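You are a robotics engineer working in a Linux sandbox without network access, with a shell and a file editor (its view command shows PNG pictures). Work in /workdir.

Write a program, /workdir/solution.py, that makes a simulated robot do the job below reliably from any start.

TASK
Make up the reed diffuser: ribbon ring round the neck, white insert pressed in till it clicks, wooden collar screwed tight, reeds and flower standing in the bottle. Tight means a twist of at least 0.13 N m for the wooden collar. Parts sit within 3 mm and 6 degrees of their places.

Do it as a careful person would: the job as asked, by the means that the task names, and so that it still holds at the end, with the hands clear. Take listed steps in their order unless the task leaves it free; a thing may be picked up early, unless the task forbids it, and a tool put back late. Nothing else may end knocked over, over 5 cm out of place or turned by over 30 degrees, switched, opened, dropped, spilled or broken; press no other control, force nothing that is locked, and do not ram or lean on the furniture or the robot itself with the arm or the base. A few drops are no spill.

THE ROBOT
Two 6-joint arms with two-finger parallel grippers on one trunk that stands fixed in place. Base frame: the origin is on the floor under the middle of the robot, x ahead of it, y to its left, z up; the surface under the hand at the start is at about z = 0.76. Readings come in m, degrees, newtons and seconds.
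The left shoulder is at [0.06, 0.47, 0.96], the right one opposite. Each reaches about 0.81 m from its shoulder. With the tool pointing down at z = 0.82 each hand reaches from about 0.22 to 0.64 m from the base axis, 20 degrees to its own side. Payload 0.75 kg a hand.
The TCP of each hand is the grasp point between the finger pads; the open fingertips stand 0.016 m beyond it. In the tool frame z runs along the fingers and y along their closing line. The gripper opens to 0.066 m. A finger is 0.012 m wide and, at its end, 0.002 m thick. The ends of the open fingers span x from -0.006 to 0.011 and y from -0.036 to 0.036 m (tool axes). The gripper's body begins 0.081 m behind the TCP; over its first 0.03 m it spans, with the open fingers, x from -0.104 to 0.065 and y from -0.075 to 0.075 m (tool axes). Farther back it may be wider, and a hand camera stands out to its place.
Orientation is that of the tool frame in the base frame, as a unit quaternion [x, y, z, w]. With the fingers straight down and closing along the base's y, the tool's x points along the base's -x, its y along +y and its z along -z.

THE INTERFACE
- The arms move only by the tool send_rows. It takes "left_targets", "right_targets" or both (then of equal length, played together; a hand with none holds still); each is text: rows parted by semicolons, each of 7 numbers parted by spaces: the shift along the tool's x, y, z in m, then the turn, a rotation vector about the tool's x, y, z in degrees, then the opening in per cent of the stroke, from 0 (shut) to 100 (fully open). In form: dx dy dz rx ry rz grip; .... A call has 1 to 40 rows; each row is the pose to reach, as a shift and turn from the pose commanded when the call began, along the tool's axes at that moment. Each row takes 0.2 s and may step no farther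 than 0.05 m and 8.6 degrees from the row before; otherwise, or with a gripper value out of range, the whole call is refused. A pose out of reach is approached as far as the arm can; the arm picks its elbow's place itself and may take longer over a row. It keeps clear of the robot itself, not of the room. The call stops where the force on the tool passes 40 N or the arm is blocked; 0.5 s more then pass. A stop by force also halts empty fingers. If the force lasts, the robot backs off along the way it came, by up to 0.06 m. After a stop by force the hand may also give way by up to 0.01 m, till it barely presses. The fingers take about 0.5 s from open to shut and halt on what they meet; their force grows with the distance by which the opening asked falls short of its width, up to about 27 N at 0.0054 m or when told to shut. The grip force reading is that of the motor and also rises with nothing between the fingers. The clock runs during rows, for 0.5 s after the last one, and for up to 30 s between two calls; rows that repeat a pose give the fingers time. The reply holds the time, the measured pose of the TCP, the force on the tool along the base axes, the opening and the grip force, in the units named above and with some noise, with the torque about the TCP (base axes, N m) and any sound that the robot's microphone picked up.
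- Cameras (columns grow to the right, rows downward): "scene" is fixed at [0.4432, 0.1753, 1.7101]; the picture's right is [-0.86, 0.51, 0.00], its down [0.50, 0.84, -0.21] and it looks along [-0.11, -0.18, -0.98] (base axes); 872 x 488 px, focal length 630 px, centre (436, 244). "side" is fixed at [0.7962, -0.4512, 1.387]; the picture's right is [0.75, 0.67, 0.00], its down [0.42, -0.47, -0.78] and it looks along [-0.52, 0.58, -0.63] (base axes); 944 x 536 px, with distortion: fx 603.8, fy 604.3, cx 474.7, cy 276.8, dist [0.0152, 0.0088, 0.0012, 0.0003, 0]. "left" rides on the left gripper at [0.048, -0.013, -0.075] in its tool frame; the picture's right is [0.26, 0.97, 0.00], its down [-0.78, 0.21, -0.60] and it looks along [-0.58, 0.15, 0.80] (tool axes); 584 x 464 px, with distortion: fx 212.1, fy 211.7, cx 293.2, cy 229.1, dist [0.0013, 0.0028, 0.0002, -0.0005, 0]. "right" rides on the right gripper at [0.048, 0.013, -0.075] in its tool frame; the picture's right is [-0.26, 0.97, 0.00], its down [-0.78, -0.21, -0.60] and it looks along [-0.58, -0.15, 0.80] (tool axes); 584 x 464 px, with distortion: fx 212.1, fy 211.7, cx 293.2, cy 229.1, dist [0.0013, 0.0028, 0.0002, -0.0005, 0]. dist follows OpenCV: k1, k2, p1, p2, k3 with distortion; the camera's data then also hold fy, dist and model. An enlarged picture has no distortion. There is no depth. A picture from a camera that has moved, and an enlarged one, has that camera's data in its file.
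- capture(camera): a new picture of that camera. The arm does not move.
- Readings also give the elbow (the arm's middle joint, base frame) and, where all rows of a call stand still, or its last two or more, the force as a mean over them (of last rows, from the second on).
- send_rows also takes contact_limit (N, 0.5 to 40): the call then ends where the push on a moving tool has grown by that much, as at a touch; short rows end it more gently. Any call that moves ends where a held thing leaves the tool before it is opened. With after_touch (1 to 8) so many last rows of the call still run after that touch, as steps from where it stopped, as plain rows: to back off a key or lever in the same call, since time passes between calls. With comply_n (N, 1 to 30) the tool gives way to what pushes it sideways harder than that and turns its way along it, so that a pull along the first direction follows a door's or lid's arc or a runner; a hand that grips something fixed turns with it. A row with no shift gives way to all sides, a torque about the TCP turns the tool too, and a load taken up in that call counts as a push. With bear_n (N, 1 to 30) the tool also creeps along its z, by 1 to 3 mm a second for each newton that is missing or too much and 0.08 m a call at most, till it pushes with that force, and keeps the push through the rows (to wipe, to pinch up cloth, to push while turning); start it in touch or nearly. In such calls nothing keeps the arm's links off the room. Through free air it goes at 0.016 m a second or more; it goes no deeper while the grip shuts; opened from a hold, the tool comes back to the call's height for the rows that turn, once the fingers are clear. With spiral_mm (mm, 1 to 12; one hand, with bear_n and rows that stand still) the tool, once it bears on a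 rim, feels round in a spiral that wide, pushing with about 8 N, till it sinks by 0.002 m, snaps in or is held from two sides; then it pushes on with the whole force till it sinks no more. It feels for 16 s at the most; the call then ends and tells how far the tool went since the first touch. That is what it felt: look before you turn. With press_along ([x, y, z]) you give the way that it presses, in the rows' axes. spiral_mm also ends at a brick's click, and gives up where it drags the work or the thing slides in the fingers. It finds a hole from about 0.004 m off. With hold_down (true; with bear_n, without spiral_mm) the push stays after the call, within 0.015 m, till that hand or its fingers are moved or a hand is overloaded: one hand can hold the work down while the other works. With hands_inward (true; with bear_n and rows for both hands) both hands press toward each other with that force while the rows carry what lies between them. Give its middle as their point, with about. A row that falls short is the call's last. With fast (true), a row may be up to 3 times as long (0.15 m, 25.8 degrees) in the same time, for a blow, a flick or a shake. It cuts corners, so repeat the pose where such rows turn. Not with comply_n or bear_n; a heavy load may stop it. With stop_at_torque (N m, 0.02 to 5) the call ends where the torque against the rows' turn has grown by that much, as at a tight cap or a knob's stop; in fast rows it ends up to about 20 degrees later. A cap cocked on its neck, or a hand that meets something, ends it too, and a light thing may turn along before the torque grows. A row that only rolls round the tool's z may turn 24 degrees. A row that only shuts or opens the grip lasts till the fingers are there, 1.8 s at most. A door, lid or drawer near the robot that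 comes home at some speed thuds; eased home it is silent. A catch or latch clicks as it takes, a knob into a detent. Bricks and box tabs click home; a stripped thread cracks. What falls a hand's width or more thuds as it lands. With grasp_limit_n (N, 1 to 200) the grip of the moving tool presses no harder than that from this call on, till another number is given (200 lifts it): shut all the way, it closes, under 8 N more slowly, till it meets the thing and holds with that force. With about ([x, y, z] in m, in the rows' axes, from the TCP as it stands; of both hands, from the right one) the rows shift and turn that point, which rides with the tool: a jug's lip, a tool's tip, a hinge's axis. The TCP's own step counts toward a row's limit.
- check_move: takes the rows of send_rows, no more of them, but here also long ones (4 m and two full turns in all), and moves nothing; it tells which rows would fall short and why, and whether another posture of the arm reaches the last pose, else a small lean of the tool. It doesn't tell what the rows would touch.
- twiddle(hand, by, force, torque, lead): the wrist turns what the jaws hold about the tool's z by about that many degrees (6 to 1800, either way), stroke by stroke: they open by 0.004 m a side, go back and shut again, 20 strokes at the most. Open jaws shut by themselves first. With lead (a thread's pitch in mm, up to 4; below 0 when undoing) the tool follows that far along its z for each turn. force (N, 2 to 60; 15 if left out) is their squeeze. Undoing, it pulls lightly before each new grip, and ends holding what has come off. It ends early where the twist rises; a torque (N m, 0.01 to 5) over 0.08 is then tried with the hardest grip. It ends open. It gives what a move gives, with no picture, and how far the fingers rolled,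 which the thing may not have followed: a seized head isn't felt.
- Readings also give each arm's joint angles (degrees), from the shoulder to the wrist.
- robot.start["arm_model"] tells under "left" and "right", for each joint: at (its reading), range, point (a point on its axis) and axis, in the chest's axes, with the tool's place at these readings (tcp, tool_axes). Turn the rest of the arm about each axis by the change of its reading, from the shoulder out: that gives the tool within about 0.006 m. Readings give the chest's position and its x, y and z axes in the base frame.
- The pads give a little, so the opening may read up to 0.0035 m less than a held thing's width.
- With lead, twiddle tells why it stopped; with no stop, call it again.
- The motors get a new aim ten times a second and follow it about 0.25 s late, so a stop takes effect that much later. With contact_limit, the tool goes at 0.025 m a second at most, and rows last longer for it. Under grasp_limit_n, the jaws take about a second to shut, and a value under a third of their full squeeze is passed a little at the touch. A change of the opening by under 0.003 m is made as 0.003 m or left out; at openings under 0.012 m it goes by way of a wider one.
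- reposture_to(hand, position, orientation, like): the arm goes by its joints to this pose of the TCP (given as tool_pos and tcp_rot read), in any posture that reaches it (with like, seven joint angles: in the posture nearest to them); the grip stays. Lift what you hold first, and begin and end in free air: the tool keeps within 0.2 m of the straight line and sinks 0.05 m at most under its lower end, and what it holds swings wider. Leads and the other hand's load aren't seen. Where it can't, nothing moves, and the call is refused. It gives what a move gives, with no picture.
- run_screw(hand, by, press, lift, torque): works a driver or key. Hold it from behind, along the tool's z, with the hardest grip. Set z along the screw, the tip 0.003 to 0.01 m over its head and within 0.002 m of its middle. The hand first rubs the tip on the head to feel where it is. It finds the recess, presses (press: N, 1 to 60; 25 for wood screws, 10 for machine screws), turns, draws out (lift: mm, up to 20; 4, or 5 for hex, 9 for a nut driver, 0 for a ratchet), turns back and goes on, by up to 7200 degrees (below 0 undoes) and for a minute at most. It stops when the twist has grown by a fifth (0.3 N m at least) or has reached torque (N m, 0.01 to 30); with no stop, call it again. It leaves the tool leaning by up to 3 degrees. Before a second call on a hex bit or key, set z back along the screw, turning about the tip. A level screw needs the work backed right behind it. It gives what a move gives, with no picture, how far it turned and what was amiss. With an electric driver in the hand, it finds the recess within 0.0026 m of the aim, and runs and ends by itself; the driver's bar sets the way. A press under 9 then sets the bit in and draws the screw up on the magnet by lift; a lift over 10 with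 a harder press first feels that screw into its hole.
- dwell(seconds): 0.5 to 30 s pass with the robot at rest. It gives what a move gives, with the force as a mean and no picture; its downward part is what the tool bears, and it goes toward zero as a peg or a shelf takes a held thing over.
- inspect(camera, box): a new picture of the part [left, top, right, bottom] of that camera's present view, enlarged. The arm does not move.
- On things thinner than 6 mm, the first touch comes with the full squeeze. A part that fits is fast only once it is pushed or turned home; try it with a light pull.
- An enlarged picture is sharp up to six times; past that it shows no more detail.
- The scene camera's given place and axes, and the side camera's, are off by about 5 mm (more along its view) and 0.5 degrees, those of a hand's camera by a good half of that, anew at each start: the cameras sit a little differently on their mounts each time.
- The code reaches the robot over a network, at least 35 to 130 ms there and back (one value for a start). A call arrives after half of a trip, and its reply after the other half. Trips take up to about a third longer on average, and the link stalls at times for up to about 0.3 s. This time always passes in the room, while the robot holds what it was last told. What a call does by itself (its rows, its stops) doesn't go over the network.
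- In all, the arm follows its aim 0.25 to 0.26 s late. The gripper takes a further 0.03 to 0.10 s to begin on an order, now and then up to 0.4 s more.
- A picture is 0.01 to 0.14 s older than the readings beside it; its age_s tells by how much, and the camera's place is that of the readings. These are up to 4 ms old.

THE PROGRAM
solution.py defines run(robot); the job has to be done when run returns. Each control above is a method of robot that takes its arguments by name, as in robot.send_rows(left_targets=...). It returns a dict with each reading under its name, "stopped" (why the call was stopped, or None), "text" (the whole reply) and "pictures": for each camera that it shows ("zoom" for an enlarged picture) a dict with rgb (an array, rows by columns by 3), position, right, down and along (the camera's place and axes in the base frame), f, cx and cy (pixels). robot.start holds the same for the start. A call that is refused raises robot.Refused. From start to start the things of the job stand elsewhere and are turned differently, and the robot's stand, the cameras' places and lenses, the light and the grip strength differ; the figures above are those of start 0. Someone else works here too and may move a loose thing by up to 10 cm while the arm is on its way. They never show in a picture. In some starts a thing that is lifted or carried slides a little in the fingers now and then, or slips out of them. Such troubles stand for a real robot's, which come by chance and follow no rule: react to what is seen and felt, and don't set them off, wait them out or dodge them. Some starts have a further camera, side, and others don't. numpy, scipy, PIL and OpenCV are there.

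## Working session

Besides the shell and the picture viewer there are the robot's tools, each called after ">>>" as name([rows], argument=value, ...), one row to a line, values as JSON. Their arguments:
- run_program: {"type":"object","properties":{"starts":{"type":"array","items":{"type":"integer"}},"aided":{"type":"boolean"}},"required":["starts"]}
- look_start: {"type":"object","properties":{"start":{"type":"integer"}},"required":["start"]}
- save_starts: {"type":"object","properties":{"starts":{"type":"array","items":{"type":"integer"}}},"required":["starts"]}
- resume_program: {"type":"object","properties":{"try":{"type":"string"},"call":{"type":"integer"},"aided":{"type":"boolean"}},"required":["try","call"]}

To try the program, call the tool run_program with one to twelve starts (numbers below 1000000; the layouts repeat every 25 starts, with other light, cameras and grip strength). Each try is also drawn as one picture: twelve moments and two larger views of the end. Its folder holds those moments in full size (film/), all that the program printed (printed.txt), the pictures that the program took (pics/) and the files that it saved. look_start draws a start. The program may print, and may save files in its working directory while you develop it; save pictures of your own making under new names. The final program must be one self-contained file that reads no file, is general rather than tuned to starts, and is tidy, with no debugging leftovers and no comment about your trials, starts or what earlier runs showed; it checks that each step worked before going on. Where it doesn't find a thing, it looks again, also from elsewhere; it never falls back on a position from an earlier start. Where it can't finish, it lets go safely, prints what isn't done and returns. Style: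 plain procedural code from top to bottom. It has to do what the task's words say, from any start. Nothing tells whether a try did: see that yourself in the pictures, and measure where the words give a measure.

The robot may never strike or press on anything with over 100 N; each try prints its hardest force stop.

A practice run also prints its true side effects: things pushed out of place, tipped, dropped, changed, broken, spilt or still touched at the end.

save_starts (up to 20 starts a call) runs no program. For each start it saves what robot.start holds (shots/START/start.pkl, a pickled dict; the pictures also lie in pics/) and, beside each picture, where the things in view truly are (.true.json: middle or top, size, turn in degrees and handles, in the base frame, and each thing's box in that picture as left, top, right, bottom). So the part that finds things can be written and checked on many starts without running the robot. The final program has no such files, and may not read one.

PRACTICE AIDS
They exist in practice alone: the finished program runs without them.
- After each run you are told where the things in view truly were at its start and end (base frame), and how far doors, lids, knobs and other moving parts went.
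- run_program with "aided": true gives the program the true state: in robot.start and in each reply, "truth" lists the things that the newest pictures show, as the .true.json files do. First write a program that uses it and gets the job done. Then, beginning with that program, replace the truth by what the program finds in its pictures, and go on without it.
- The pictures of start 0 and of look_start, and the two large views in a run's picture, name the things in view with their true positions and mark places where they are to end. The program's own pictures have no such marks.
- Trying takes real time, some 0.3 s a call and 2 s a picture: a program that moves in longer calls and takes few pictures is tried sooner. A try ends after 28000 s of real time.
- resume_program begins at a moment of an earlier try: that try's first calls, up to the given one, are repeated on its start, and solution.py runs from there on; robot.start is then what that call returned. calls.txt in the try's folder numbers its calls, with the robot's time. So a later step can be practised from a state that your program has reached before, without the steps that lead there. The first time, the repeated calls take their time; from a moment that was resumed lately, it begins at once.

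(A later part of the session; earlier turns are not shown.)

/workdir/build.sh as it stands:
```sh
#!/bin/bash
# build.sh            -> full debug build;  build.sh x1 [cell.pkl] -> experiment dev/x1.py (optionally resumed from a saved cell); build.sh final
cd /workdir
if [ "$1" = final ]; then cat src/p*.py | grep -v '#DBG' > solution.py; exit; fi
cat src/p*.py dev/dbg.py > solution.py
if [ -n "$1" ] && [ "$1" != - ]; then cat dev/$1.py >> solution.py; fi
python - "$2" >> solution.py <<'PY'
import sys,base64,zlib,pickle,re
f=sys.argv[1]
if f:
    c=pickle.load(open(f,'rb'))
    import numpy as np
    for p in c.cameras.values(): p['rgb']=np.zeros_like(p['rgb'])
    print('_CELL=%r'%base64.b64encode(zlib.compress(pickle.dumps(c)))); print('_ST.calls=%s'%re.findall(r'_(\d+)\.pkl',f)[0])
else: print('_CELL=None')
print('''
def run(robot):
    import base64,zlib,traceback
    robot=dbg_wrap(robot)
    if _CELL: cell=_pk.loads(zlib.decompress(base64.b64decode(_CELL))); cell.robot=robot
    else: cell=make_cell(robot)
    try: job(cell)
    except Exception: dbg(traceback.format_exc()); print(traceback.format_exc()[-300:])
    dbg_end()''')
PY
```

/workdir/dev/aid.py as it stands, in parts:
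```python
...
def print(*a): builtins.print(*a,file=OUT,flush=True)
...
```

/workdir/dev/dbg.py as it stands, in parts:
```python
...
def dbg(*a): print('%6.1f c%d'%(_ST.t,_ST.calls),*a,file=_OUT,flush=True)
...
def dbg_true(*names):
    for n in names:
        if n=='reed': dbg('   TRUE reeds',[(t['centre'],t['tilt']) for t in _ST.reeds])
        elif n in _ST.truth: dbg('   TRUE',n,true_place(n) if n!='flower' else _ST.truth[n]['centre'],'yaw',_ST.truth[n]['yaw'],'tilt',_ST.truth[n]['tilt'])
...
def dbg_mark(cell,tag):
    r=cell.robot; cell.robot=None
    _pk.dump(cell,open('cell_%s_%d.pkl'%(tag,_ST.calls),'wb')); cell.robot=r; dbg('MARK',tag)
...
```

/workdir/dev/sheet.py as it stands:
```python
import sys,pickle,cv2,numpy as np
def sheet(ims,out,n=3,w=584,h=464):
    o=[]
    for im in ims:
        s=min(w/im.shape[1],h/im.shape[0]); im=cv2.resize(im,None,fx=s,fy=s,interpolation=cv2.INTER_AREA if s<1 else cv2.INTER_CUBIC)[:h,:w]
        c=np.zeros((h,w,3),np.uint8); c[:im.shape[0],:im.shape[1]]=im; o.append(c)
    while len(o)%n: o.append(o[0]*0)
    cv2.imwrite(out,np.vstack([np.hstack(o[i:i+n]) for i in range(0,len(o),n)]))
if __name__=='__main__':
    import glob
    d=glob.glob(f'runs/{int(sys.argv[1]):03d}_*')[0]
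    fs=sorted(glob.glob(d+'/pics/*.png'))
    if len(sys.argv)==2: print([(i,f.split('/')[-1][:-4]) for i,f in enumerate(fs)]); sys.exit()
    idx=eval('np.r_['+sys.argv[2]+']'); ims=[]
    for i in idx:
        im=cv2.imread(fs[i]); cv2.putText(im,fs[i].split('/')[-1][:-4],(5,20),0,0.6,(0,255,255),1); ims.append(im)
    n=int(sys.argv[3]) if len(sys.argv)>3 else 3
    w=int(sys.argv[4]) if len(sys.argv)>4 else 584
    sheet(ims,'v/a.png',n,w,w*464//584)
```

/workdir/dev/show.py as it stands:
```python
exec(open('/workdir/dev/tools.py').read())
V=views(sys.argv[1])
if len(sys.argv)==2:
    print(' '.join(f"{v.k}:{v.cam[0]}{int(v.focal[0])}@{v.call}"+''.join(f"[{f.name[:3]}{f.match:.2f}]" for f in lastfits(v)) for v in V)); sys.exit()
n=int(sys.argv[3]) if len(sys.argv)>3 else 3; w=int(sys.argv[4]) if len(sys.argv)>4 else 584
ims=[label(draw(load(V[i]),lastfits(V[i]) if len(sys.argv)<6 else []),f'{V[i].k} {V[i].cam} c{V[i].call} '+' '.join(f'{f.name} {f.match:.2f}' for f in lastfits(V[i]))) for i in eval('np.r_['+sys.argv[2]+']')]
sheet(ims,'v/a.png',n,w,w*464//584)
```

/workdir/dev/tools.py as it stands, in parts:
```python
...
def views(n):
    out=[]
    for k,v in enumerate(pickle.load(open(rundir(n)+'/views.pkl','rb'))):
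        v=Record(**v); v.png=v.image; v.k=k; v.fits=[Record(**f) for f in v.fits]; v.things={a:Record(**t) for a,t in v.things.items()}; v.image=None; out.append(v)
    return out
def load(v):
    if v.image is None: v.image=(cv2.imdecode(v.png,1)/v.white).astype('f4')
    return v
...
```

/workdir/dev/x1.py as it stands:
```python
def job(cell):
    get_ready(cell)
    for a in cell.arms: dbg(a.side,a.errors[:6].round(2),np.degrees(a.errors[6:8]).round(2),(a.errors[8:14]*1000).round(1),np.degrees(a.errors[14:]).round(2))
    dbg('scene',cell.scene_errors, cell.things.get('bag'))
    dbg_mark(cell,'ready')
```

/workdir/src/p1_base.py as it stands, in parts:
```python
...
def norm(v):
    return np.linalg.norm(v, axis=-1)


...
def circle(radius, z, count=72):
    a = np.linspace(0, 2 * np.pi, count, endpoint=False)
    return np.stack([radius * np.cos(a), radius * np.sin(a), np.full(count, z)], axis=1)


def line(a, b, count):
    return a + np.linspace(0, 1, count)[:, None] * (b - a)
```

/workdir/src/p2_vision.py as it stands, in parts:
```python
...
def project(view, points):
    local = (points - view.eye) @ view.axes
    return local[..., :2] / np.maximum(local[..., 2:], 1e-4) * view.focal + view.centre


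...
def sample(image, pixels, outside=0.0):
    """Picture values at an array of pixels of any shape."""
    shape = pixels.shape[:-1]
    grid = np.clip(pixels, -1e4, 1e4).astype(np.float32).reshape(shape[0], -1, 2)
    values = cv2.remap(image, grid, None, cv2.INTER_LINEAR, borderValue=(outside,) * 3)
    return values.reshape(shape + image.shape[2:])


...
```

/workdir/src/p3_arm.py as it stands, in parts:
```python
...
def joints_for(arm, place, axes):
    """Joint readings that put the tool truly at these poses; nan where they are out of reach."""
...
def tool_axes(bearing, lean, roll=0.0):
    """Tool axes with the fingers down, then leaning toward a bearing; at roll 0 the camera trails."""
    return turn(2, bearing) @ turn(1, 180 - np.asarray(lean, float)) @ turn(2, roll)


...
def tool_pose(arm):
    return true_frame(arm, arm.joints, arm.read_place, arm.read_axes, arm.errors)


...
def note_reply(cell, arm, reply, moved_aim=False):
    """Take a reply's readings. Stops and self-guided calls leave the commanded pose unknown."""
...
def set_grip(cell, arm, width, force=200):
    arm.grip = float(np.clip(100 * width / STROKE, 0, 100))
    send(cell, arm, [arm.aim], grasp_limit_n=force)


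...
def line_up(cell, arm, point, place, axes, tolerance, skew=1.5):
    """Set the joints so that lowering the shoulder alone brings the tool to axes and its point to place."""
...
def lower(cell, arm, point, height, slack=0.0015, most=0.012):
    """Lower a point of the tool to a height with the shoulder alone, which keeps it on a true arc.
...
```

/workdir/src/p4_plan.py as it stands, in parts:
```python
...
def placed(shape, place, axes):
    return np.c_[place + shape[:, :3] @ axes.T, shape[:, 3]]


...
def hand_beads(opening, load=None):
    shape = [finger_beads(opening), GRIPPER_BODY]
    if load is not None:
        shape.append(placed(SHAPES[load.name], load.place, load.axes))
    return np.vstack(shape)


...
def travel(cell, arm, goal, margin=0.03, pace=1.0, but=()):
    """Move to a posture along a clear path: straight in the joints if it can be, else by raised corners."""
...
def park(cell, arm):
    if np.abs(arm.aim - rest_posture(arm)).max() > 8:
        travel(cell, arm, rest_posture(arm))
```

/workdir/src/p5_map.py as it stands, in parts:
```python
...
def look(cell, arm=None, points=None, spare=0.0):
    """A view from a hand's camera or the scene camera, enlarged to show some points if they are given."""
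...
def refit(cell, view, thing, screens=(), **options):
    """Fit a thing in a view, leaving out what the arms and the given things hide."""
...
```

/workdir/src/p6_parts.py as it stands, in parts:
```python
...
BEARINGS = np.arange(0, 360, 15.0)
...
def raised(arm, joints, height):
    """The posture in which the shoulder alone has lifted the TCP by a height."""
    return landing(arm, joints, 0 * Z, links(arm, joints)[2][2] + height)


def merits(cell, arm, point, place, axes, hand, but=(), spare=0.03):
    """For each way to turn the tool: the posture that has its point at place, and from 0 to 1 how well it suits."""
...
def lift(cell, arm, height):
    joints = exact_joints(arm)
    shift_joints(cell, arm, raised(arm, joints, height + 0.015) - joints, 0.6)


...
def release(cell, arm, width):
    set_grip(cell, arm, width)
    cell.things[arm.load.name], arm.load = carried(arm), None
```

```bash
cd /workdir && cat > dev/x6.py <<'E'
def roll(cell,arm,deg,step=20,**o):
    n=int(abs(deg)/step+0.99)
    text=';'.join(f'0 0 0 0 0 {a:.2f} {arm.grip:.1f}' for a in np.linspace(0,deg,n+1)[1:])
    r=cell.robot.send_rows(**{arm.side+'_targets':text},**o)
    note_reply(cell,arm,r,True); return r
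def job(cell):
    arm=cell.arms[0]; _ST.joints=True
    release(cell,arm,0.055); look(cell,arm,cell.things['collar'].place,0.04); dbg_true('collar','bottle')
    lift(cell,arm,0.03); _ST.joints=False
    b=cell.things['bottle'].place; place=b+(0.109+0.016)*Z; point=0.006*Z
    axes=tool_axes(BEARINGS,0); J,m=merits(cell,arm,point,place,axes,hand_beads(0.055),('bottle','ring','collar'))
    dbg(np.c_[J[:,5],m].round(2).tolist())
    k=np.argmin(np.abs(J[:,5]*arm.mirror[5]+110)); travel(cell,arm,raised(arm,J[k],0.035),but=('collar',))
    view=look(cell,arm,place,0.04); c=refit(cell,view,cell.things['collar'],reach=0.003,lean=5); dbg(c.match,c.place,c.axes[:,2]); dbg_true('collar')
    line_up(cell,arm,point,c.place+0.016*Z,axes[k],0.0007); lower(cell,arm,point,c.place[2]+0.016)
    _ST.joints=True
    set_grip(cell,arm,0); look(cell,arm,place,0.04); dbg_true('collar','bottle'); dbg_mark(cell,'grip')
    for k in range(3):
        roll(cell,arm,80,bear_n=5,stop_at_torque=0.2); look(cell,arm,place,0.04); dbg_true('collar','bottle','ring')
    dbg_mark(cell,'turned')
E
./build.sh x6 runs/024_start0/cell_on_125.pkl
```

```text
(no output)
```

>>> resume_program(try="024_start0", call=125, aided=true)

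```text
start 0: the program ran to its end; ended at 188 s after 18 calls; force stops 0; side effects: rd collar is still touched; picture: runs/025_start0/film.png
truly, at the start (base frame, m): diffuser bottle middle [0.439, 0.083, 0.819], turned -46.0 degrees; ribbon ring middle [0.516, -0.139, 0.764], turned -17.0 degrees; reed middle [0.389, -0.047, 0.859], turned -90.0 degrees; reed middle [0.389, -0.123, 0.859], turned -90.0 degrees; reed middle [0.441, -0.047, 0.859], turned -90.0 degrees; wood flower middle [0.302, -0.114, 0.765], turned 39.0 degrees; neck insert middle [0.497, 0.21, 0.766], turned -7.0 degrees; wooden collar middle [0.338, 0.009, 0.772], turned 29.0 degrees; reed block middle [0.415, -0.085, 0.777], turned -90.0 degrees; 25 dollar hang tag middle [0.338, 0.287, 0.76], turned 177.0 degrees; 35 dollar hang tag middle [0.395, 0.287, 0.76], turned 180.0 degrees; 50 dollar hang tag middle [0.452, 0.287, 0.76], turned -177.0 degrees; fern gift bow middle [0.703, 0.191, 0.986], turned -88.0 degrees; fern gift bag front handle middle [0.721, 0.195, 1.003], turned -88.0 degrees; fern gift bag back handle middle [0.767, 0.2, 1.009], turned -90.0 degrees; bottle cap middle [0.744, 0.234, 0.914], turned -83.0 degrees
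truly, at the end (base frame, m): diffuser bottle middle [0.444, 0.082, 0.819], turned -67.0 degrees; ribbon ring middle [0.441, 0.081, 0.857], turned -63.0 degrees; reed middle [0.389, -0.047, 0.859], turned -90.0 degrees; reed middle [0.389, -0.123, 0.859], turned -90.0 degrees; reed middle [0.441, -0.047, 0.859], turned -90.0 degrees; wood flower middle [0.302, -0.114, 0.765], turned 39.0 degrees; neck insert middle [0.497, 0.21, 0.766], turned -7.0 degrees; wooden collar middle [0.444, 0.082, 0.879], turned 121.0 degrees; reed block middle [0.415, -0.085, 0.777], turned -90.0 degrees; 50 dollar hang tag middle [0.452, 0.287, 0.76], turned -177.0 degrees; 35 dollar hang tag middle [0.395, 0.287, 0.76], turned 180.0 degrees; 25 dollar hang tag middle [0.338, 0.287, 0.76], turned 177.0 degrees; packed bath pouf middle [0.696, 0.217, 0.815], turned -86.0 degrees; fern gift bow middle [0.703, 0.191, 0.986], turned -88.0 degrees; fern gift bag middle [0.736, 0.201, 0.861]; body mist bottle middle [0.75, 0.159, 0.855], turned -85.0 degrees
```

```bash
cd /workdir && cut -c1-330 runs/025_start0/out.txt; python dev/show.py 25
```

```text
 172.0 c126       J l aim [44.12 33.67 72.81  3.28 63.98 -1.27] lag [ 0.02  0.53  0.31 -0.22  0.29  0.2 ] p [436.7  85.3 887.5] F [-4.6  4.   0.6] T [-0.15 -0.17 -0.01] o 0.0547
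 172.0 c127    TRUE collar [0.439 0.083 0.869] yaw 0.0 tilt 0
 172.0 c127    TRUE bottle [0.439 0.083 0.76 ] yaw -46.0 tilt 0
 173.5 c128       J l aim [44.12 28.9  72.81  3.28 63.98 -1.27] lag [ 0.02  2.17  0.35 -0.12  0.25  0.16] p [438.8  83.  916.9] F [ 4.8 -3.7 -4.2] T [-0.18 -0.12  0.01] o 0.0547
 173.5 c128 [[43.63, 1.0], [58.63, 1.0], [73.63, 1.0], [88.63, 1.0], [103.63, 1.0], [118.63, 1.0], [133.63, 1.0], [148.63, 1.0], [163.63, 1.0], [-181.37, -5.69], [-166.37, 0.6], [-151.37, 1.0], [-136.37, 1.0], [-121.37, 1.0], [-106.37, 1.0], [-91.37, 1.0], [-76.37, 1.0], [-61.37, 1.0], [-46.37, 1.0], [-31.37, 1.0], [-16.37, 1.0]
 173.5 c128    travel left 0 2 [ 44.  39.  57.   3.  81. 104.] [0.046 0.031]
 177.2 c130 0.8333333333333334 [0.4413 0.0829 0.8678] [0.0108 0.0174 0.9998]
 177.2 c130    TRUE collar [0.439 0.083 0.869] yaw 0.0 tilt 0
 177.2 c130    line_up [ 2.9  0.4 -0. ] [-0.3 -0.2  0.6]
 178.5 c131    line_up [ 0.6  0.2 -0. ] [-0.4  0.5  0.4]
 183.6 c136       J l aim [ 44.09  42.02  57.07   2.69  80.74 103.63] lag [ 0.03  0.49  0.45  0.06  0.13 -0.07] p [441.3  82.7 888.2] F [-3.8  3.6  1.8] T [-0.12 -0.03  0.01] o 0.0378
 183.6 c137    TRUE collar [0.44  0.083 0.869] yaw 0.0 tilt 0
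 183.6 c137    TRUE bottle [0.439 0.083 0.76 ] yaw -45.0 tilt 0
 183.6 c137 MARK grip
 185.1 c138       J l aim [43.9 42.3 58.1  2.7 79.5 24.1] lag [ 0.01  0.    0.   -0.06 -0.14  0.1 ] p [445.   82.2 887.3] F [2.  0.7 8.9] T [0.01 0.14 0.02] o 0.0378
 185.1 c139    TRUE collar [0.443 0.083 0.868] yaw -79.0 tilt 0
 185.1 c139    TRUE bottle [0.443 0.084 0.76 ] yaw -63.0 tilt 0
 185.1 c139    TRUE ring [0.4425 0.0836 0.8525] yaw -58.0 tilt 0
 186.7 c140       J l aim [ 44.   42.4  58.2   2.8  79.4 -56. ] lag [ 0.01 -0.01 -0.05  0.03 -0.11 -0.  ] p [443.8  81.1 886.1] F [ 5.4 -4.1 10.3] T [0.12 0.31 0.02] o 0.0382
 186.7 c141    TRUE collar [0.443 0.083 0.868] yaw -159.0 tilt 0
 186.7 c141    TRUE bottle [0.444 0.083 0.76 ] yaw -65.0 tilt 0
 186.7 c141    TRUE ring [0.4426 0.0835 0.8525] yaw -61.0 tilt 0
 188.2 c142       J l aim [  44.    42.4   58.3    2.7   79.2 -135.8] lag [ 0.    0.04 -0.14  0.11  0.08  0.08] p [443.9  81.3 885.6] F [-2.4  4.1  5.8] T [-0.16 -0.02  0.04] o 0.0378
 188.2 c143    TRUE collar [0.444 0.082 0.867] yaw 121.0 tilt 0
 188.2 c143    TRUE bottle [0.444 0.082 0.76 ] yaw -67.0 tilt 0
 188.2 c143    TRUE ring [0.4437 0.0824 0.8525] yaw -63.0 tilt 0
 188.2 c143 MARK turned
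0:l648@127 1:l698@130[col0.83] 2:l537@137 3:l523@139 4:l531@141 5:l543@143
```

```bash
cd /workdir && cat > dev/x7.py <<'E'
def roll(cell,arm,deg,step=20,**o):
    n=int(abs(deg)/step+0.99)
    text=';'.join(f'0 0 0 0 0 {a:.2f} {arm.grip:.1f}' for a in np.linspace(0,deg,n+1)[1:])
    r=cell.robot.send_rows(**{arm.side+'_targets':text},**o)
    note_reply(cell,arm,r,True); return r
def job(cell):
    arm=cell.arms[0]; _ST.joints=True; place=cell.things['bottle'].place+0.12*Z
    for k in range(4):
        set_grip(cell,arm,0.052); roll(cell,arm,-240,24); set_grip(cell,arm,0); look(cell,arm,place,0.04); dbg_true('collar','bottle')
        dbg_mark(cell,'s%d'%k)
        for i in range(2):
            r=roll(cell,arm,120,12,bear_n=15,stop_at_torque=0.2); look(cell,arm,place,0.04); dbg_true('collar','bottle')
            if r['stopped']: return
E
./build.sh x7 runs/025_start0/cell_turned_143.pkl
```

```text
(no output)
```

>>> resume_program(try="025_start0", call=143, aided=true)

```text
start 0: the program ran to its end; ended at 230 s after 32 calls; force stops 1, the hardest at 40 N; side effects: none; picture: runs/026_start0/film.png
truly, at the start (base frame, m): diffuser bottle middle [0.439, 0.083, 0.819], turned -46.0 degrees; ribbon ring middle [0.516, -0.139, 0.764], turned -17.0 degrees; reed middle [0.389, -0.047, 0.859], turned -90.0 degrees; reed middle [0.389, -0.123, 0.859], turned -90.0 degrees; reed middle [0.441, -0.047, 0.859], turned -90.0 degrees; wood flower middle [0.302, -0.114, 0.765], turned 39.0 degrees; neck insert middle [0.497, 0.21, 0.766], turned -7.0 degrees; wooden collar middle [0.338, 0.009, 0.772], turned 29.0 degrees; reed block middle [0.415, -0.085, 0.777], turned -90.0 degrees; 25 dollar hang tag middle [0.338, 0.287,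 0.76], turned 177.0 degrees; 35 dollar hang tag middle [0.395, 0.287, 0.76], turned 180.0 degrees; 50 dollar hang tag middle [0.452, 0.287, 0.76], turned -177.0 degrees; fern gift bow middle [0.703, 0.191, 0.986], turned -88.0 degrees; fern gift bag front handle middle [0.721, 0.195, 1.003], turned -88.0 degrees; fern gift bag back handle middle [0.767, 0.2, 1.009], turned -90.0 degrees; bottle cap middle [0.744, 0.234, 0.914], turned -83.0 degrees
truly, at the end (base frame, m): diffuser bottle middle [0.523, 0.008, 0.783], turned 113.0 degrees; ribbon ring middle [0.558, 0.027, 0.781], turned 112.0 degrees; reed middle [0.394, -0.065, 0.859], turned -95.0 degrees; reed middle [0.388, -0.137, 0.859], turned -95.0 degrees; reed middle [0.446, -0.07, 0.859], turned -95.0 degrees; wood flower middle [0.302, -0.114, 0.765], turned 39.0 degrees; neck insert middle [0.497, 0.21, 0.766], turned -7.0 degrees; wooden collar middle [0.578, 0.032, 0.783], turned -66.0 degrees; reed block middle [0.417, -0.103, 0.777], turned -95.0 degrees; 50 dollar hang tag middle [0.452, 0.287, 0.76], turned -177.0 degrees; 35 dollar hang tag middle [0.395, 0.287, 0.76], turned 180.0 degrees; 25 dollar hang tag middle [0.338, 0.287, 0.76], turned 177.0 degrees; packed bath pouf middle [0.696, 0.217, 0.815], turned -86.0 degrees; body mist bottle middle [0.75, 0.159, 0.855], turned -85.0 degrees; fern gift bag middle [0.736, 0.201, 0.861]; shower gel bottle middle [0.744, 0.234, 0.837], turned -83.0 degrees
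```

```bash
cd /workdir && cut -c1-330 runs/026_start0/out.txt | sed 's/aim \[[^]]*\] lag \[[^]]*\]//'
```

```text
 189.3 c144       J l  p [443.4  82.1 881. ] F [-0.9  0.4  2. ] T [-0.08 -0.12  0.  ] o 0.0518
 191.9 c145       J l  p [442.5  82.1 879.3] F [ 2.3 -2.2  2.1] T [ 0.11  0.14 -0.01] o 0.0518
 193.4 c146       J l  p [442.1  82.2 878.9] F [ 4.4 -4.7  4.8] T [ 0.25  0.21 -0.04] o 0.0378
 193.4 c147    TRUE collar [0.441 0.084 0.867] yaw 121.0 tilt 1
 193.4 c147    TRUE bottle [0.443 0.084 0.761] yaw -67.0 tilt 1
 193.4 c147 MARK s0
 197.3 c148       J l  p [446.   78.4 875.6] F [-7.4  6.8 16.4] T [-0.07 -0.32  0.09] o 0.0378
 197.3 c149    TRUE collar [0.446 0.077 0.866] yaw 4.0 tilt 0
 197.3 c149    TRUE bottle [0.446 0.077 0.76 ] yaw -129.0 tilt 0
 200.2 c150       J l  p [447.2  76.  875.2] F [-2.7  1.9 14.4] T [-0.42 -0.24  0.12] o 0.0374
 200.2 c151    TRUE collar [0.444 0.076 0.866] yaw -111.0 tilt 0
 200.2 c151    TRUE bottle [0.444 0.076 0.76 ] yaw 121.0 tilt 0
 201.3 c152       J l  p [447.5  77.4 875.3] F [-1.   1.9 15.2] T [-0.48 -0.18  0.05] o 0.0522
 203.9 c153       J l  p [450.4  85.1 867.9] F [ 3.8 -0.3 13.8] T [ 0.1   0.36 -0.17] o 0.0529
 204.9 c154       J l  p [442.6  81.5 859. ] F [0.1 1.4 2.4] T [0.02 0.03 0.02] o 0.0
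 204.9 c155    TRUE collar [0.431 0.045 0.867] yaw -21.0 tilt 0
 204.9 c155    TRUE bottle [0.431 0.046 0.76 ] yaw -151.0 tilt 0
 204.9 c155 MARK s1
 208.0 c156       J l  p [448.9  77.7 838.7] F [ 2.7 -1.3 16.4] T [-0.11  0.48  0.11] o 0.0
 208.0 c157    TRUE collar [0.41  0.059 0.869] yaw -44.0 tilt 10
 208.0 c157    TRUE bottle [0.413 0.05  0.763] yaw -168.0 tilt 10
 210.7 c158       J l  p [441.6  76.7 798. ] F [ 1.5 -2.2  7.5] T [0.01 0.44 0.16] o 0.0
 210.7 c159    TRUE collar [0.395 0.039 0.867] yaw -73.0 tilt 1
 210.7 c159    TRUE bottle [0.395 0.038 0.76 ] yaw 163.0 tilt 1
 211.8 c160       J l  p [441.   79.8 792.8] F [ 3.3 -2.5  4.4] T [0.08 0.25 0.03] o 0.0522
 214.4 c161       J l  p [437.3  77.6 791.3] F [-3.7  3.9  2.4] T [-0.01 -0.05 -0.05] o 0.0522
 215.6 c162       J l  p [436.8  78.5 790.3] F [-6.9  6.6  2.3] T [-0.15 -0.12  0.03] o 0.0
 215.6 c163    TRUE collar [0.578 0.032 0.771] yaw -66.0 tilt 90
 215.6 c163    TRUE bottle [0.523 0.008 0.724] yaw 113.0 tilt 90
 215.6 c163 MARK s2
 218.3 c164       J l  p [433.7  66.2 775.3] F [-3.2  1.  14.6] T [0.09 0.04 0.03] o 0.0
 218.3 c165    TRUE collar [0.578 0.032 0.771] yaw -66.0 tilt 90
 218.3 c165    TRUE bottle [0.523 0.008 0.724] yaw 113.0 tilt 90
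 221.0 c166       J l  p [427.2  64.8 775.2] F [-4.6 -1.4 11.1] T [0.04 0.21 0.03] o 0.0
 221.0 c167    TRUE collar [0.578 0.032 0.771] yaw -66.0 tilt 90
 221.0 c167    TRUE bottle [0.523 0.008 0.724] yaw 113.0 tilt 90
 222.3 c168       J l  p [427.3  58.7 776. ] F [ 1.6 -8.3  9.4] T [ 0.34  0.07 -0.07] o 0.0511
 224.3 c169       J l  p [449.3  93.  775.7] F [ 2.  -1.7 -0.7] T [ 0.19  0.13 -0.05] o 0.0522
 224.3 c169    TEXT left stops so far: 1, the hardest at 40 N | stopped in row 7 (left hand): the force on the tool passed its limit at 40 N (the readings are from after the stop); the commanded pose is now the measured one
 225.3 c170       J l  p [450.1  93.3 775.4] F [ 5.1 -4.8 -0.2] T [0.08 0.19 0.02] o 0.0
 225.3 c170    TEXT left stops so far: 1, the hardest at 40 N
 225.3 c171    TRUE collar [0.578 0.032 0.771] yaw -66.0 tilt 90
 225.3 c171    TRUE bottle [0.523 0.008 0.724] yaw 113.0 tilt 90
 225.3 c171 MARK s3
 228.0 c172       J l  p [454.2  88.1 775.3] F [-0.4  0.3 14.6] T [ 0.24  0.15 -0.04] o 0.0
 228.0 c172    TEXT left stops so far: 1, the hardest at 40 N
 228.0 c173    TRUE collar [0.578 0.032 0.771] yaw -66.0 tilt 90
 228.0 c173    TRUE bottle [0.523 0.008 0.724] yaw 113.0 tilt 90
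 229.5 c174       J l  p [453.3  86.5 775.2] F [-1.3  0.6 13.4] T [0.13 0.21 0.05] o 0.0
 229.5 c174    TEXT left left hand out of reach, approached as far as the arm can: row 4 (row 4: joint 6 at its end (1 is at the shoulder); short by 0.0 m and 5.0 degrees) | stops so far: 1, the hardest at 40 N
 229.5 c175    TRUE collar [0.578 0.032 0.771] yaw -66.0 tilt 90
 229.5 c175    TRUE bottle [0.523 0.008 0.724] yaw 113.0 tilt 90
```

```bash
cd /workdir
cat > dev/x7.py <<'E'
def roll(cell,arm,deg,step=20,**o):
    n=int(abs(deg)/step+0.99)
    text=';'.join(f'0 0 0 0 0 {a:.2f} {arm.grip:.1f}' for a in np.linspace(0,deg,n+1)[1:])
    r=cell.robot.send_rows(**{arm.side+'_targets':text},**o)
    note_reply(cell,arm,r,True); return r
def job(cell):
    arm=cell.arms[0]; _ST.joints=True; place=cell.things['bottle'].place+0.12*Z
    for deg,n,t in ((50,8,0.2),(1,29,1),(30,29,0.12),(30,29,0.16),(30,29,0.2),(30,29,0.25),(30,29,0.3)):
        r=roll(cell,arm,deg,3,bear_n=n,stop_at_torque=t); look(cell,arm,place,0.04); dbg_true('collar','bottle')
E
./build.sh x7 runs/026_start0/cell_s0_147.pkl
```

```text
(no output)
```

>>> resume_program(try="026_start0", call=147, aided=true)

```text
start 0: the program ran to its end; ended at 213 s after 14 calls; force stops 1, the hardest at 44 N; side effects: rd bottle is still touched; rd ring is still touched; rd collar is still touched; picture: runs/027_start0/film.png
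truly, at the start (base frame, m): diffuser bottle middle [0.439, 0.083, 0.819], turned -46.0 degrees; ribbon ring middle [0.516, -0.139, 0.764], turned -17.0 degrees; reed middle [0.389, -0.047, 0.859], turned -90.0 degrees; reed middle [0.389, -0.123, 0.859], turned -90.0 degrees; reed middle [0.441, -0.047, 0.859], turned -90.0 degrees; wood flower middle [0.302, -0.114, 0.765], turned 39.0 degrees; neck insert middle [0.497, 0.21, 0.766], turned -7.0 degrees; wooden collar middle [0.338, 0.009, 0.772], turned 29.0 degrees; reed block middle [0.415, -0.085, 0.777], turned -90.0 degrees; 25 dollar hang tag middle [0.338, 0.287, 0.76], turned 177.0 degrees; 35 dollar hang tag middle [0.395, 0.287, 0.76], turned 180.0 degrees; 50 dollar hang tag middle [0.452, 0.287, 0.76], turned -177.0 degrees; fern gift bow middle [0.703, 0.191, 0.986], turned -88.0 degrees; fern gift bag front handle middle [0.721, 0.195, 1.003], turned -88.0 degrees; fern gift bag back handle middle [0.767, 0.2, 1.009], turned -90.0 degrees; bottle cap middle [0.744, 0.234, 0.914], turned -83.0 degrees
truly, at the end (base frame, m): diffuser bottle middle [0.475, 0.042, 0.821], turned -168.0 degrees; ribbon ring middle [0.471, 0.045, 0.859], turned -167.0 degrees; reed middle [0.389, -0.047, 0.859], turned -90.0 degrees; reed middle [0.389, -0.123, 0.859], turned -90.0 degrees; reed middle [0.441, -0.047, 0.859], turned -90.0 degrees; wood flower middle [0.302, -0.114, 0.765], turned 39.0 degrees; neck insert middle [0.497, 0.21, 0.766], turned -7.0 degrees; wooden collar middle [0.469, 0.042, 0.88], turned -29.0 degrees; reed block middle [0.415, -0.085, 0.777], turned -90.0 degrees; 50 dollar hang tag middle [0.452, 0.287, 0.76], turned -177.0 degrees; 35 dollar hang tag middle [0.395, 0.287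, 0.76], turned 180.0 degrees; packed bath pouf middle [0.696, 0.217, 0.815], turned -86.0 degrees; 25 dollar hang tag middle [0.338, 0.287, 0.76], turned 177.0 degrees; body mist bottle middle [0.75, 0.159, 0.855], turned -85.0 degrees; fern gift bow middle [0.703, 0.191, 0.986], turned -88.0 degrees; fern gift bag middle [0.736, 0.201, 0.861]
```

```bash
cd /workdir && cut -c1-330 runs/027_start0/out.txt | sed 's/aim \[[^]]*\] lag \[[^]]*\]//'
```

```text
 197.5 c148       J l  p [443.3  79.7 876.8] F [ 3.1 -3.2 14.1] T [0.19 0.05 0.04] o 0.0378
 197.5 c149    TRUE collar [0.443 0.08  0.867] yaw 72.0 tilt 0
 197.5 c149    TRUE bottle [0.443 0.08  0.76 ] yaw -74.0 tilt 0
 198.4 c150       J l  p [443.5  79.8 876.4] F [ 2.4 -2.9 18.8] T [0.43 0.27 0.09] o 0.0378
 198.4 c151    TRUE collar [0.443 0.08  0.867] yaw 71.0 tilt 0
 198.4 c151    TRUE bottle [0.443 0.081 0.76 ] yaw -75.0 tilt 0
 201.1 c152       J l  p [447.8  76.7 876.7] F [ 0.5 -0.1  1.9] T [ 0.18 -0.04 -0.02] o 0.0378
 201.1 c152    TEXT left stopped in row 7 (left hand): the torque grew by the amount asked; the commanded pose is now the measured one
 201.1 c153    TRUE collar [0.448 0.077 0.867] yaw 56.0 tilt 0
 201.1 c153    TRUE bottle [0.448 0.077 0.76 ] yaw -84.0 tilt 0
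 204.4 c154       J l  p [458.7  69.  877.1] F [ 0.6 -0.9  4.4] T [ 0.23 -0.01  0.  ] o 0.0378
 204.4 c154    TEXT left stopped in row 7 (left hand): the torque grew by the amount asked; the commanded pose is now the measured one
 204.4 c155    TRUE collar [0.46  0.069 0.867] yaw 40.0 tilt 0
 204.4 c155    TRUE bottle [0.459 0.069 0.76 ] yaw -100.0 tilt 0
 207.5 c156       J l  p [475.4  60.3 875.7] F [-8.8  9.5 29.5] T [ 0.43 -0.1   0.04] o 0.0378
 207.5 c157    TRUE collar [0.477 0.058 0.867] yaw 12.0 tilt 2
 207.5 c157    TRUE bottle [0.475 0.06  0.761] yaw -126.0 tilt 2
 211.0 c158       J l  p [472.   47.7 871. ] F [-4.5  3.5 33.3] T [0.02 0.64 0.11] o 0.0378
 211.0 c159    TRUE collar [0.471 0.046 0.868] yaw -14.0 tilt 5
 211.0 c159    TRUE bottle [0.476 0.048 0.762] yaw -153.0 tilt 5
 212.8 c160       J l  p [469.8  43.4 871.7] F [ 3.8 -1.7  3.6] T [ 0.16  0.25 -0.06] o 0.0378
 212.8 c160    TEXT left stops so far: 1, the hardest at 44 N | stopped in row 6 (left hand): the force on the tool passed its limit at 44 N (the readings are from after the stop); the commanded pose is now the measured one
 212.8 c161    TRUE collar [0.469 0.042 0.868] yaw -29.0 tilt 6
 212.8 c161    TRUE bottle [0.475 0.042 0.762] yaw -168.0 tilt 6
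```

```bash
cd /workdir && cat > dev/x8.py <<'E'
def job(cell):
    left,right=cell.arms
    park(cell,left)
    for roll,nm in((90,'a'),(0,'b'),(-90,'c')):
        j=joints_for(left,np.array([0.42,0.2,1.05]),tool_axes(-30,55,roll)); travel(cell,left,j)
        p,a=tool_pose(left)
        v=look(cell,None,[p,p-0.2*a[:,2]],0.11); v.pose=(p,a)
        _VIEWS[-1]['tool']=(p,a)
E
./build.sh x8 runs/016_start0/cell_ready_43.pkl
```

```text
(no output)
```

>>> resume_program(try="016_start0", call=43)

```text
start 0: the program ran to its end; ended at 98 s after 6 calls; force stops 0; side effects: none; picture: runs/028_start0/film.png
truly, at the start (base frame, m): diffuser bottle middle [0.439, 0.083, 0.819], turned -46.0 degrees; ribbon ring middle [0.516, -0.139, 0.764], turned -17.0 degrees; reed middle [0.389, -0.047, 0.859], turned -90.0 degrees; reed middle [0.389, -0.123, 0.859], turned -90.0 degrees; reed middle [0.441, -0.047, 0.859], turned -90.0 degrees; wood flower middle [0.302, -0.114, 0.765], turned 39.0 degrees; neck insert middle [0.497, 0.21, 0.766], turned -7.0 degrees; wooden collar middle [0.338, 0.009, 0.772], turned 29.0 degrees; reed block middle [0.415, -0.085, 0.777], turned -90.0 degrees; 25 dollar hang tag middle [0.338, 0.287, 0.76], turned 177.0 degrees; 35 dollar hang tag middle [0.395, 0.287, 0.76], turned 180.0 degrees; 50 dollar hang tag middle [0.452, 0.287, 0.76], turned -177.0 degrees; fern gift bow middle [0.703, 0.191, 0.986], turned -88.0 degrees; fern gift bag front handle middle [0.721, 0.195, 1.003], turned -88.0 degrees; fern gift bag back handle middle [0.767, 0.2, 1.009], turned -90.0 degrees; bottle cap middle [0.744, 0.234, 0.914], turned -83.0 degrees
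truly, at the end (base frame, m): diffuser bottle middle [0.439, 0.083, 0.819], turned -46.0 degrees; ribbon ring middle [0.516, -0.139, 0.764], turned -17.0 degrees; reed middle [0.389, -0.047, 0.859], turned -90.0 degrees; reed middle [0.389, -0.123, 0.859], turned -90.0 degrees; reed middle [0.441, -0.047, 0.859], turned -90.0 degrees; wood flower middle [0.302, -0.114, 0.765], turned 39.0 degrees; neck insert middle [0.497, 0.21, 0.766], turned -7.0 degrees; wooden collar middle [0.338, 0.009, 0.772], turned 29.0 degrees; fern gift bow middle [0.703, 0.191, 0.986], turned -88.0 degrees; 35 dollar hang tag middle [0.395, 0.287, 0.76], turned 180.0 degrees; 50 dollar hang tag middle [0.452, 0.287, 0.76], turned -177.0 degrees; 25 dollar hang tag middle [0.338, 0.287, 0.76], turned 177.0 degrees; fern gift bag front handle middle [0.721, 0.195, 1.003], turned -88.0 degrees; fern gift bag back handle middle [0.767, 0.2, 1.009], turned -90.0 degrees; bottle cap middle [0.744, 0.234, 0.914], turned -83.0 degrees; clear cap middle [0.75, 0.159, 0.934], turned -85.0 degrees
```

```bash
cd /workdir && cat runs/028_start0/out.txt | tail -5; cat > dev/t3.py <<'E'
exec(open('/workdir/dev/tools.py').read())
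V=views(28); ims=[]
for v in V:
    load(v); im=np.clip((np.maximum(v.image[:,:,::-1],0)**0.6)*330,0,255).astype('u1')
    p,a=v.tool
    B=placed(hand_beads(0.066),p,a); im2=im.copy()
    for b in B:
        c=project(v,b[:3]); r=b[3]*v.focal[0]/norm(b[:3]-v.eye)
        cv2.circle(im2,tuple(c.astype(int)),int(r),(0,255,0),1,cv2.LINE_AA)
    ims+=[im,cv2.addWeighted(im,0.6,im2,0.4,0)]
sheet(ims,'v/a.png',2,800,448)
E
python dev/t3.py
```

```text
   0.0 c43    travel left 0 2 [ 39. -11. 120. -26.  19. -58.] [0.221 0.173]
  91.4 c45    travel left 0 2 [ 39. -11. 120. -26.  19.  32.] [0.173 0.175]
  94.8 c47    travel left 0 2 [ 39. -11. 120. -26.  19. 122.] [0.175 0.173]
```

View /workdir/v/a.png

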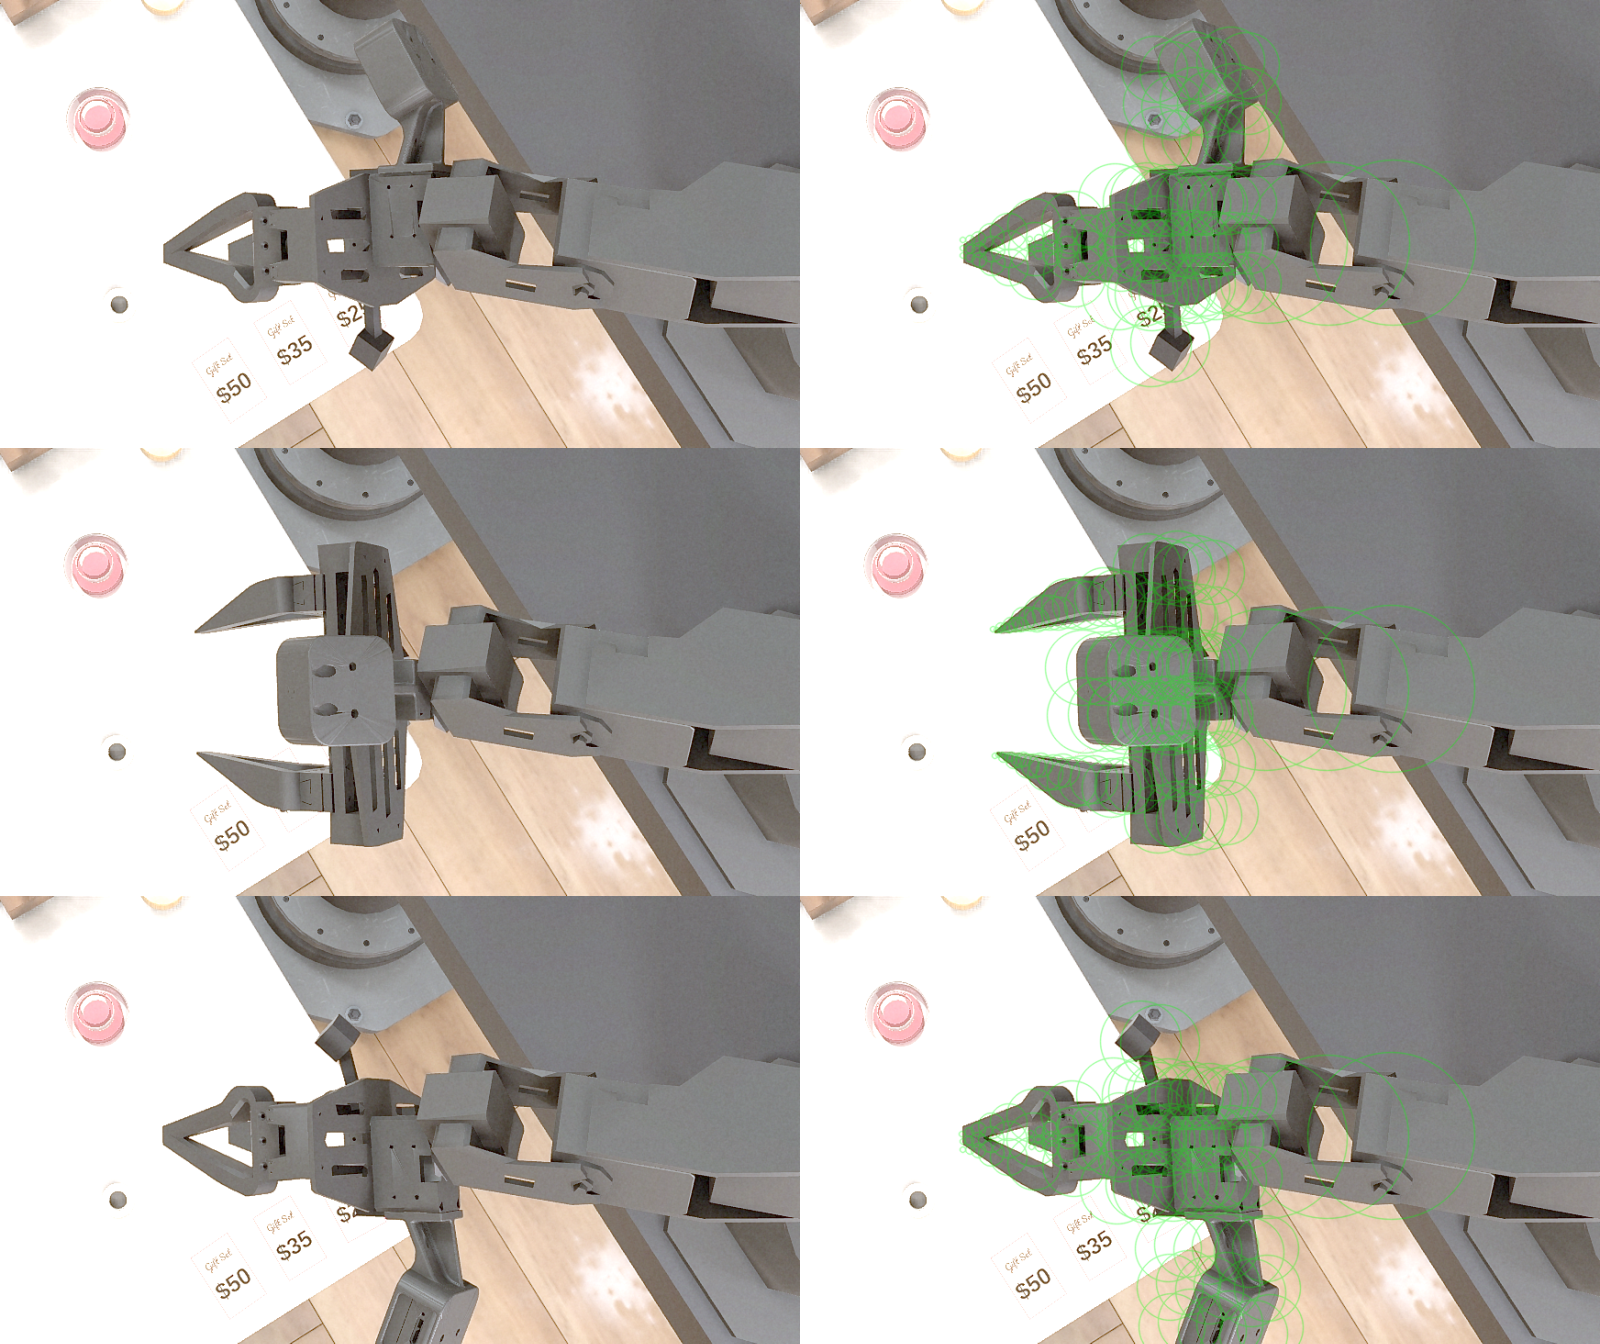

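```bash
cd /workdir && cat > dev/t3.py <<'E'
exec(open('/workdir/dev/tools.py').read())
V=views(28); ims=[]
def rect(v,U,W,off,us,ws):
    load(v); p,a=v.tool
    u,w=np.meshgrid(np.arange(*us,0.00035),np.arange(*ws,0.00035),indexing='xy')
    P=p+(u[...,None]*U+w[...,None]*W+off)@a.T
    im=sample(v.image,project(v,P)); im=np.clip((np.maximum(im[:,:,::-1],0)**0.6)*400,0,255).astype('u1').copy()
    for k in np.arange(-0.3,0.3,0.02):
        c=int((k-us[0])/0.00035); cv2.line(im,(c,0),(c,2000),(0,160,0),1); cv2.putText(im,'%d'%round(k*1000),(c+2,12),0,0.4,(0,0,255))
        c=int((k-ws[0])/0.00035); cv2.line(im,(0,c),(2000,c),(0,160,0),1); cv2.putText(im,'%d'%round(k*1000),(2,c-2),0,0.4,(0,0,255))
    print((v.eye-p)@a)
    return im
ims=[rect(V[0],Z,X,0*Y,(-0.24,0.03),(-0.125,0.085)),rect(V[2],Z,X,0*Y,(-0.24,0.03),(-0.125,0.085))]
cv2.imwrite('v/a.png',np.hstack(ims))
E
python dev/t3.py
```

```text
[-0.0046  0.5591 -0.3542]
[ 0.0032 -0.5579 -0.3611]
```

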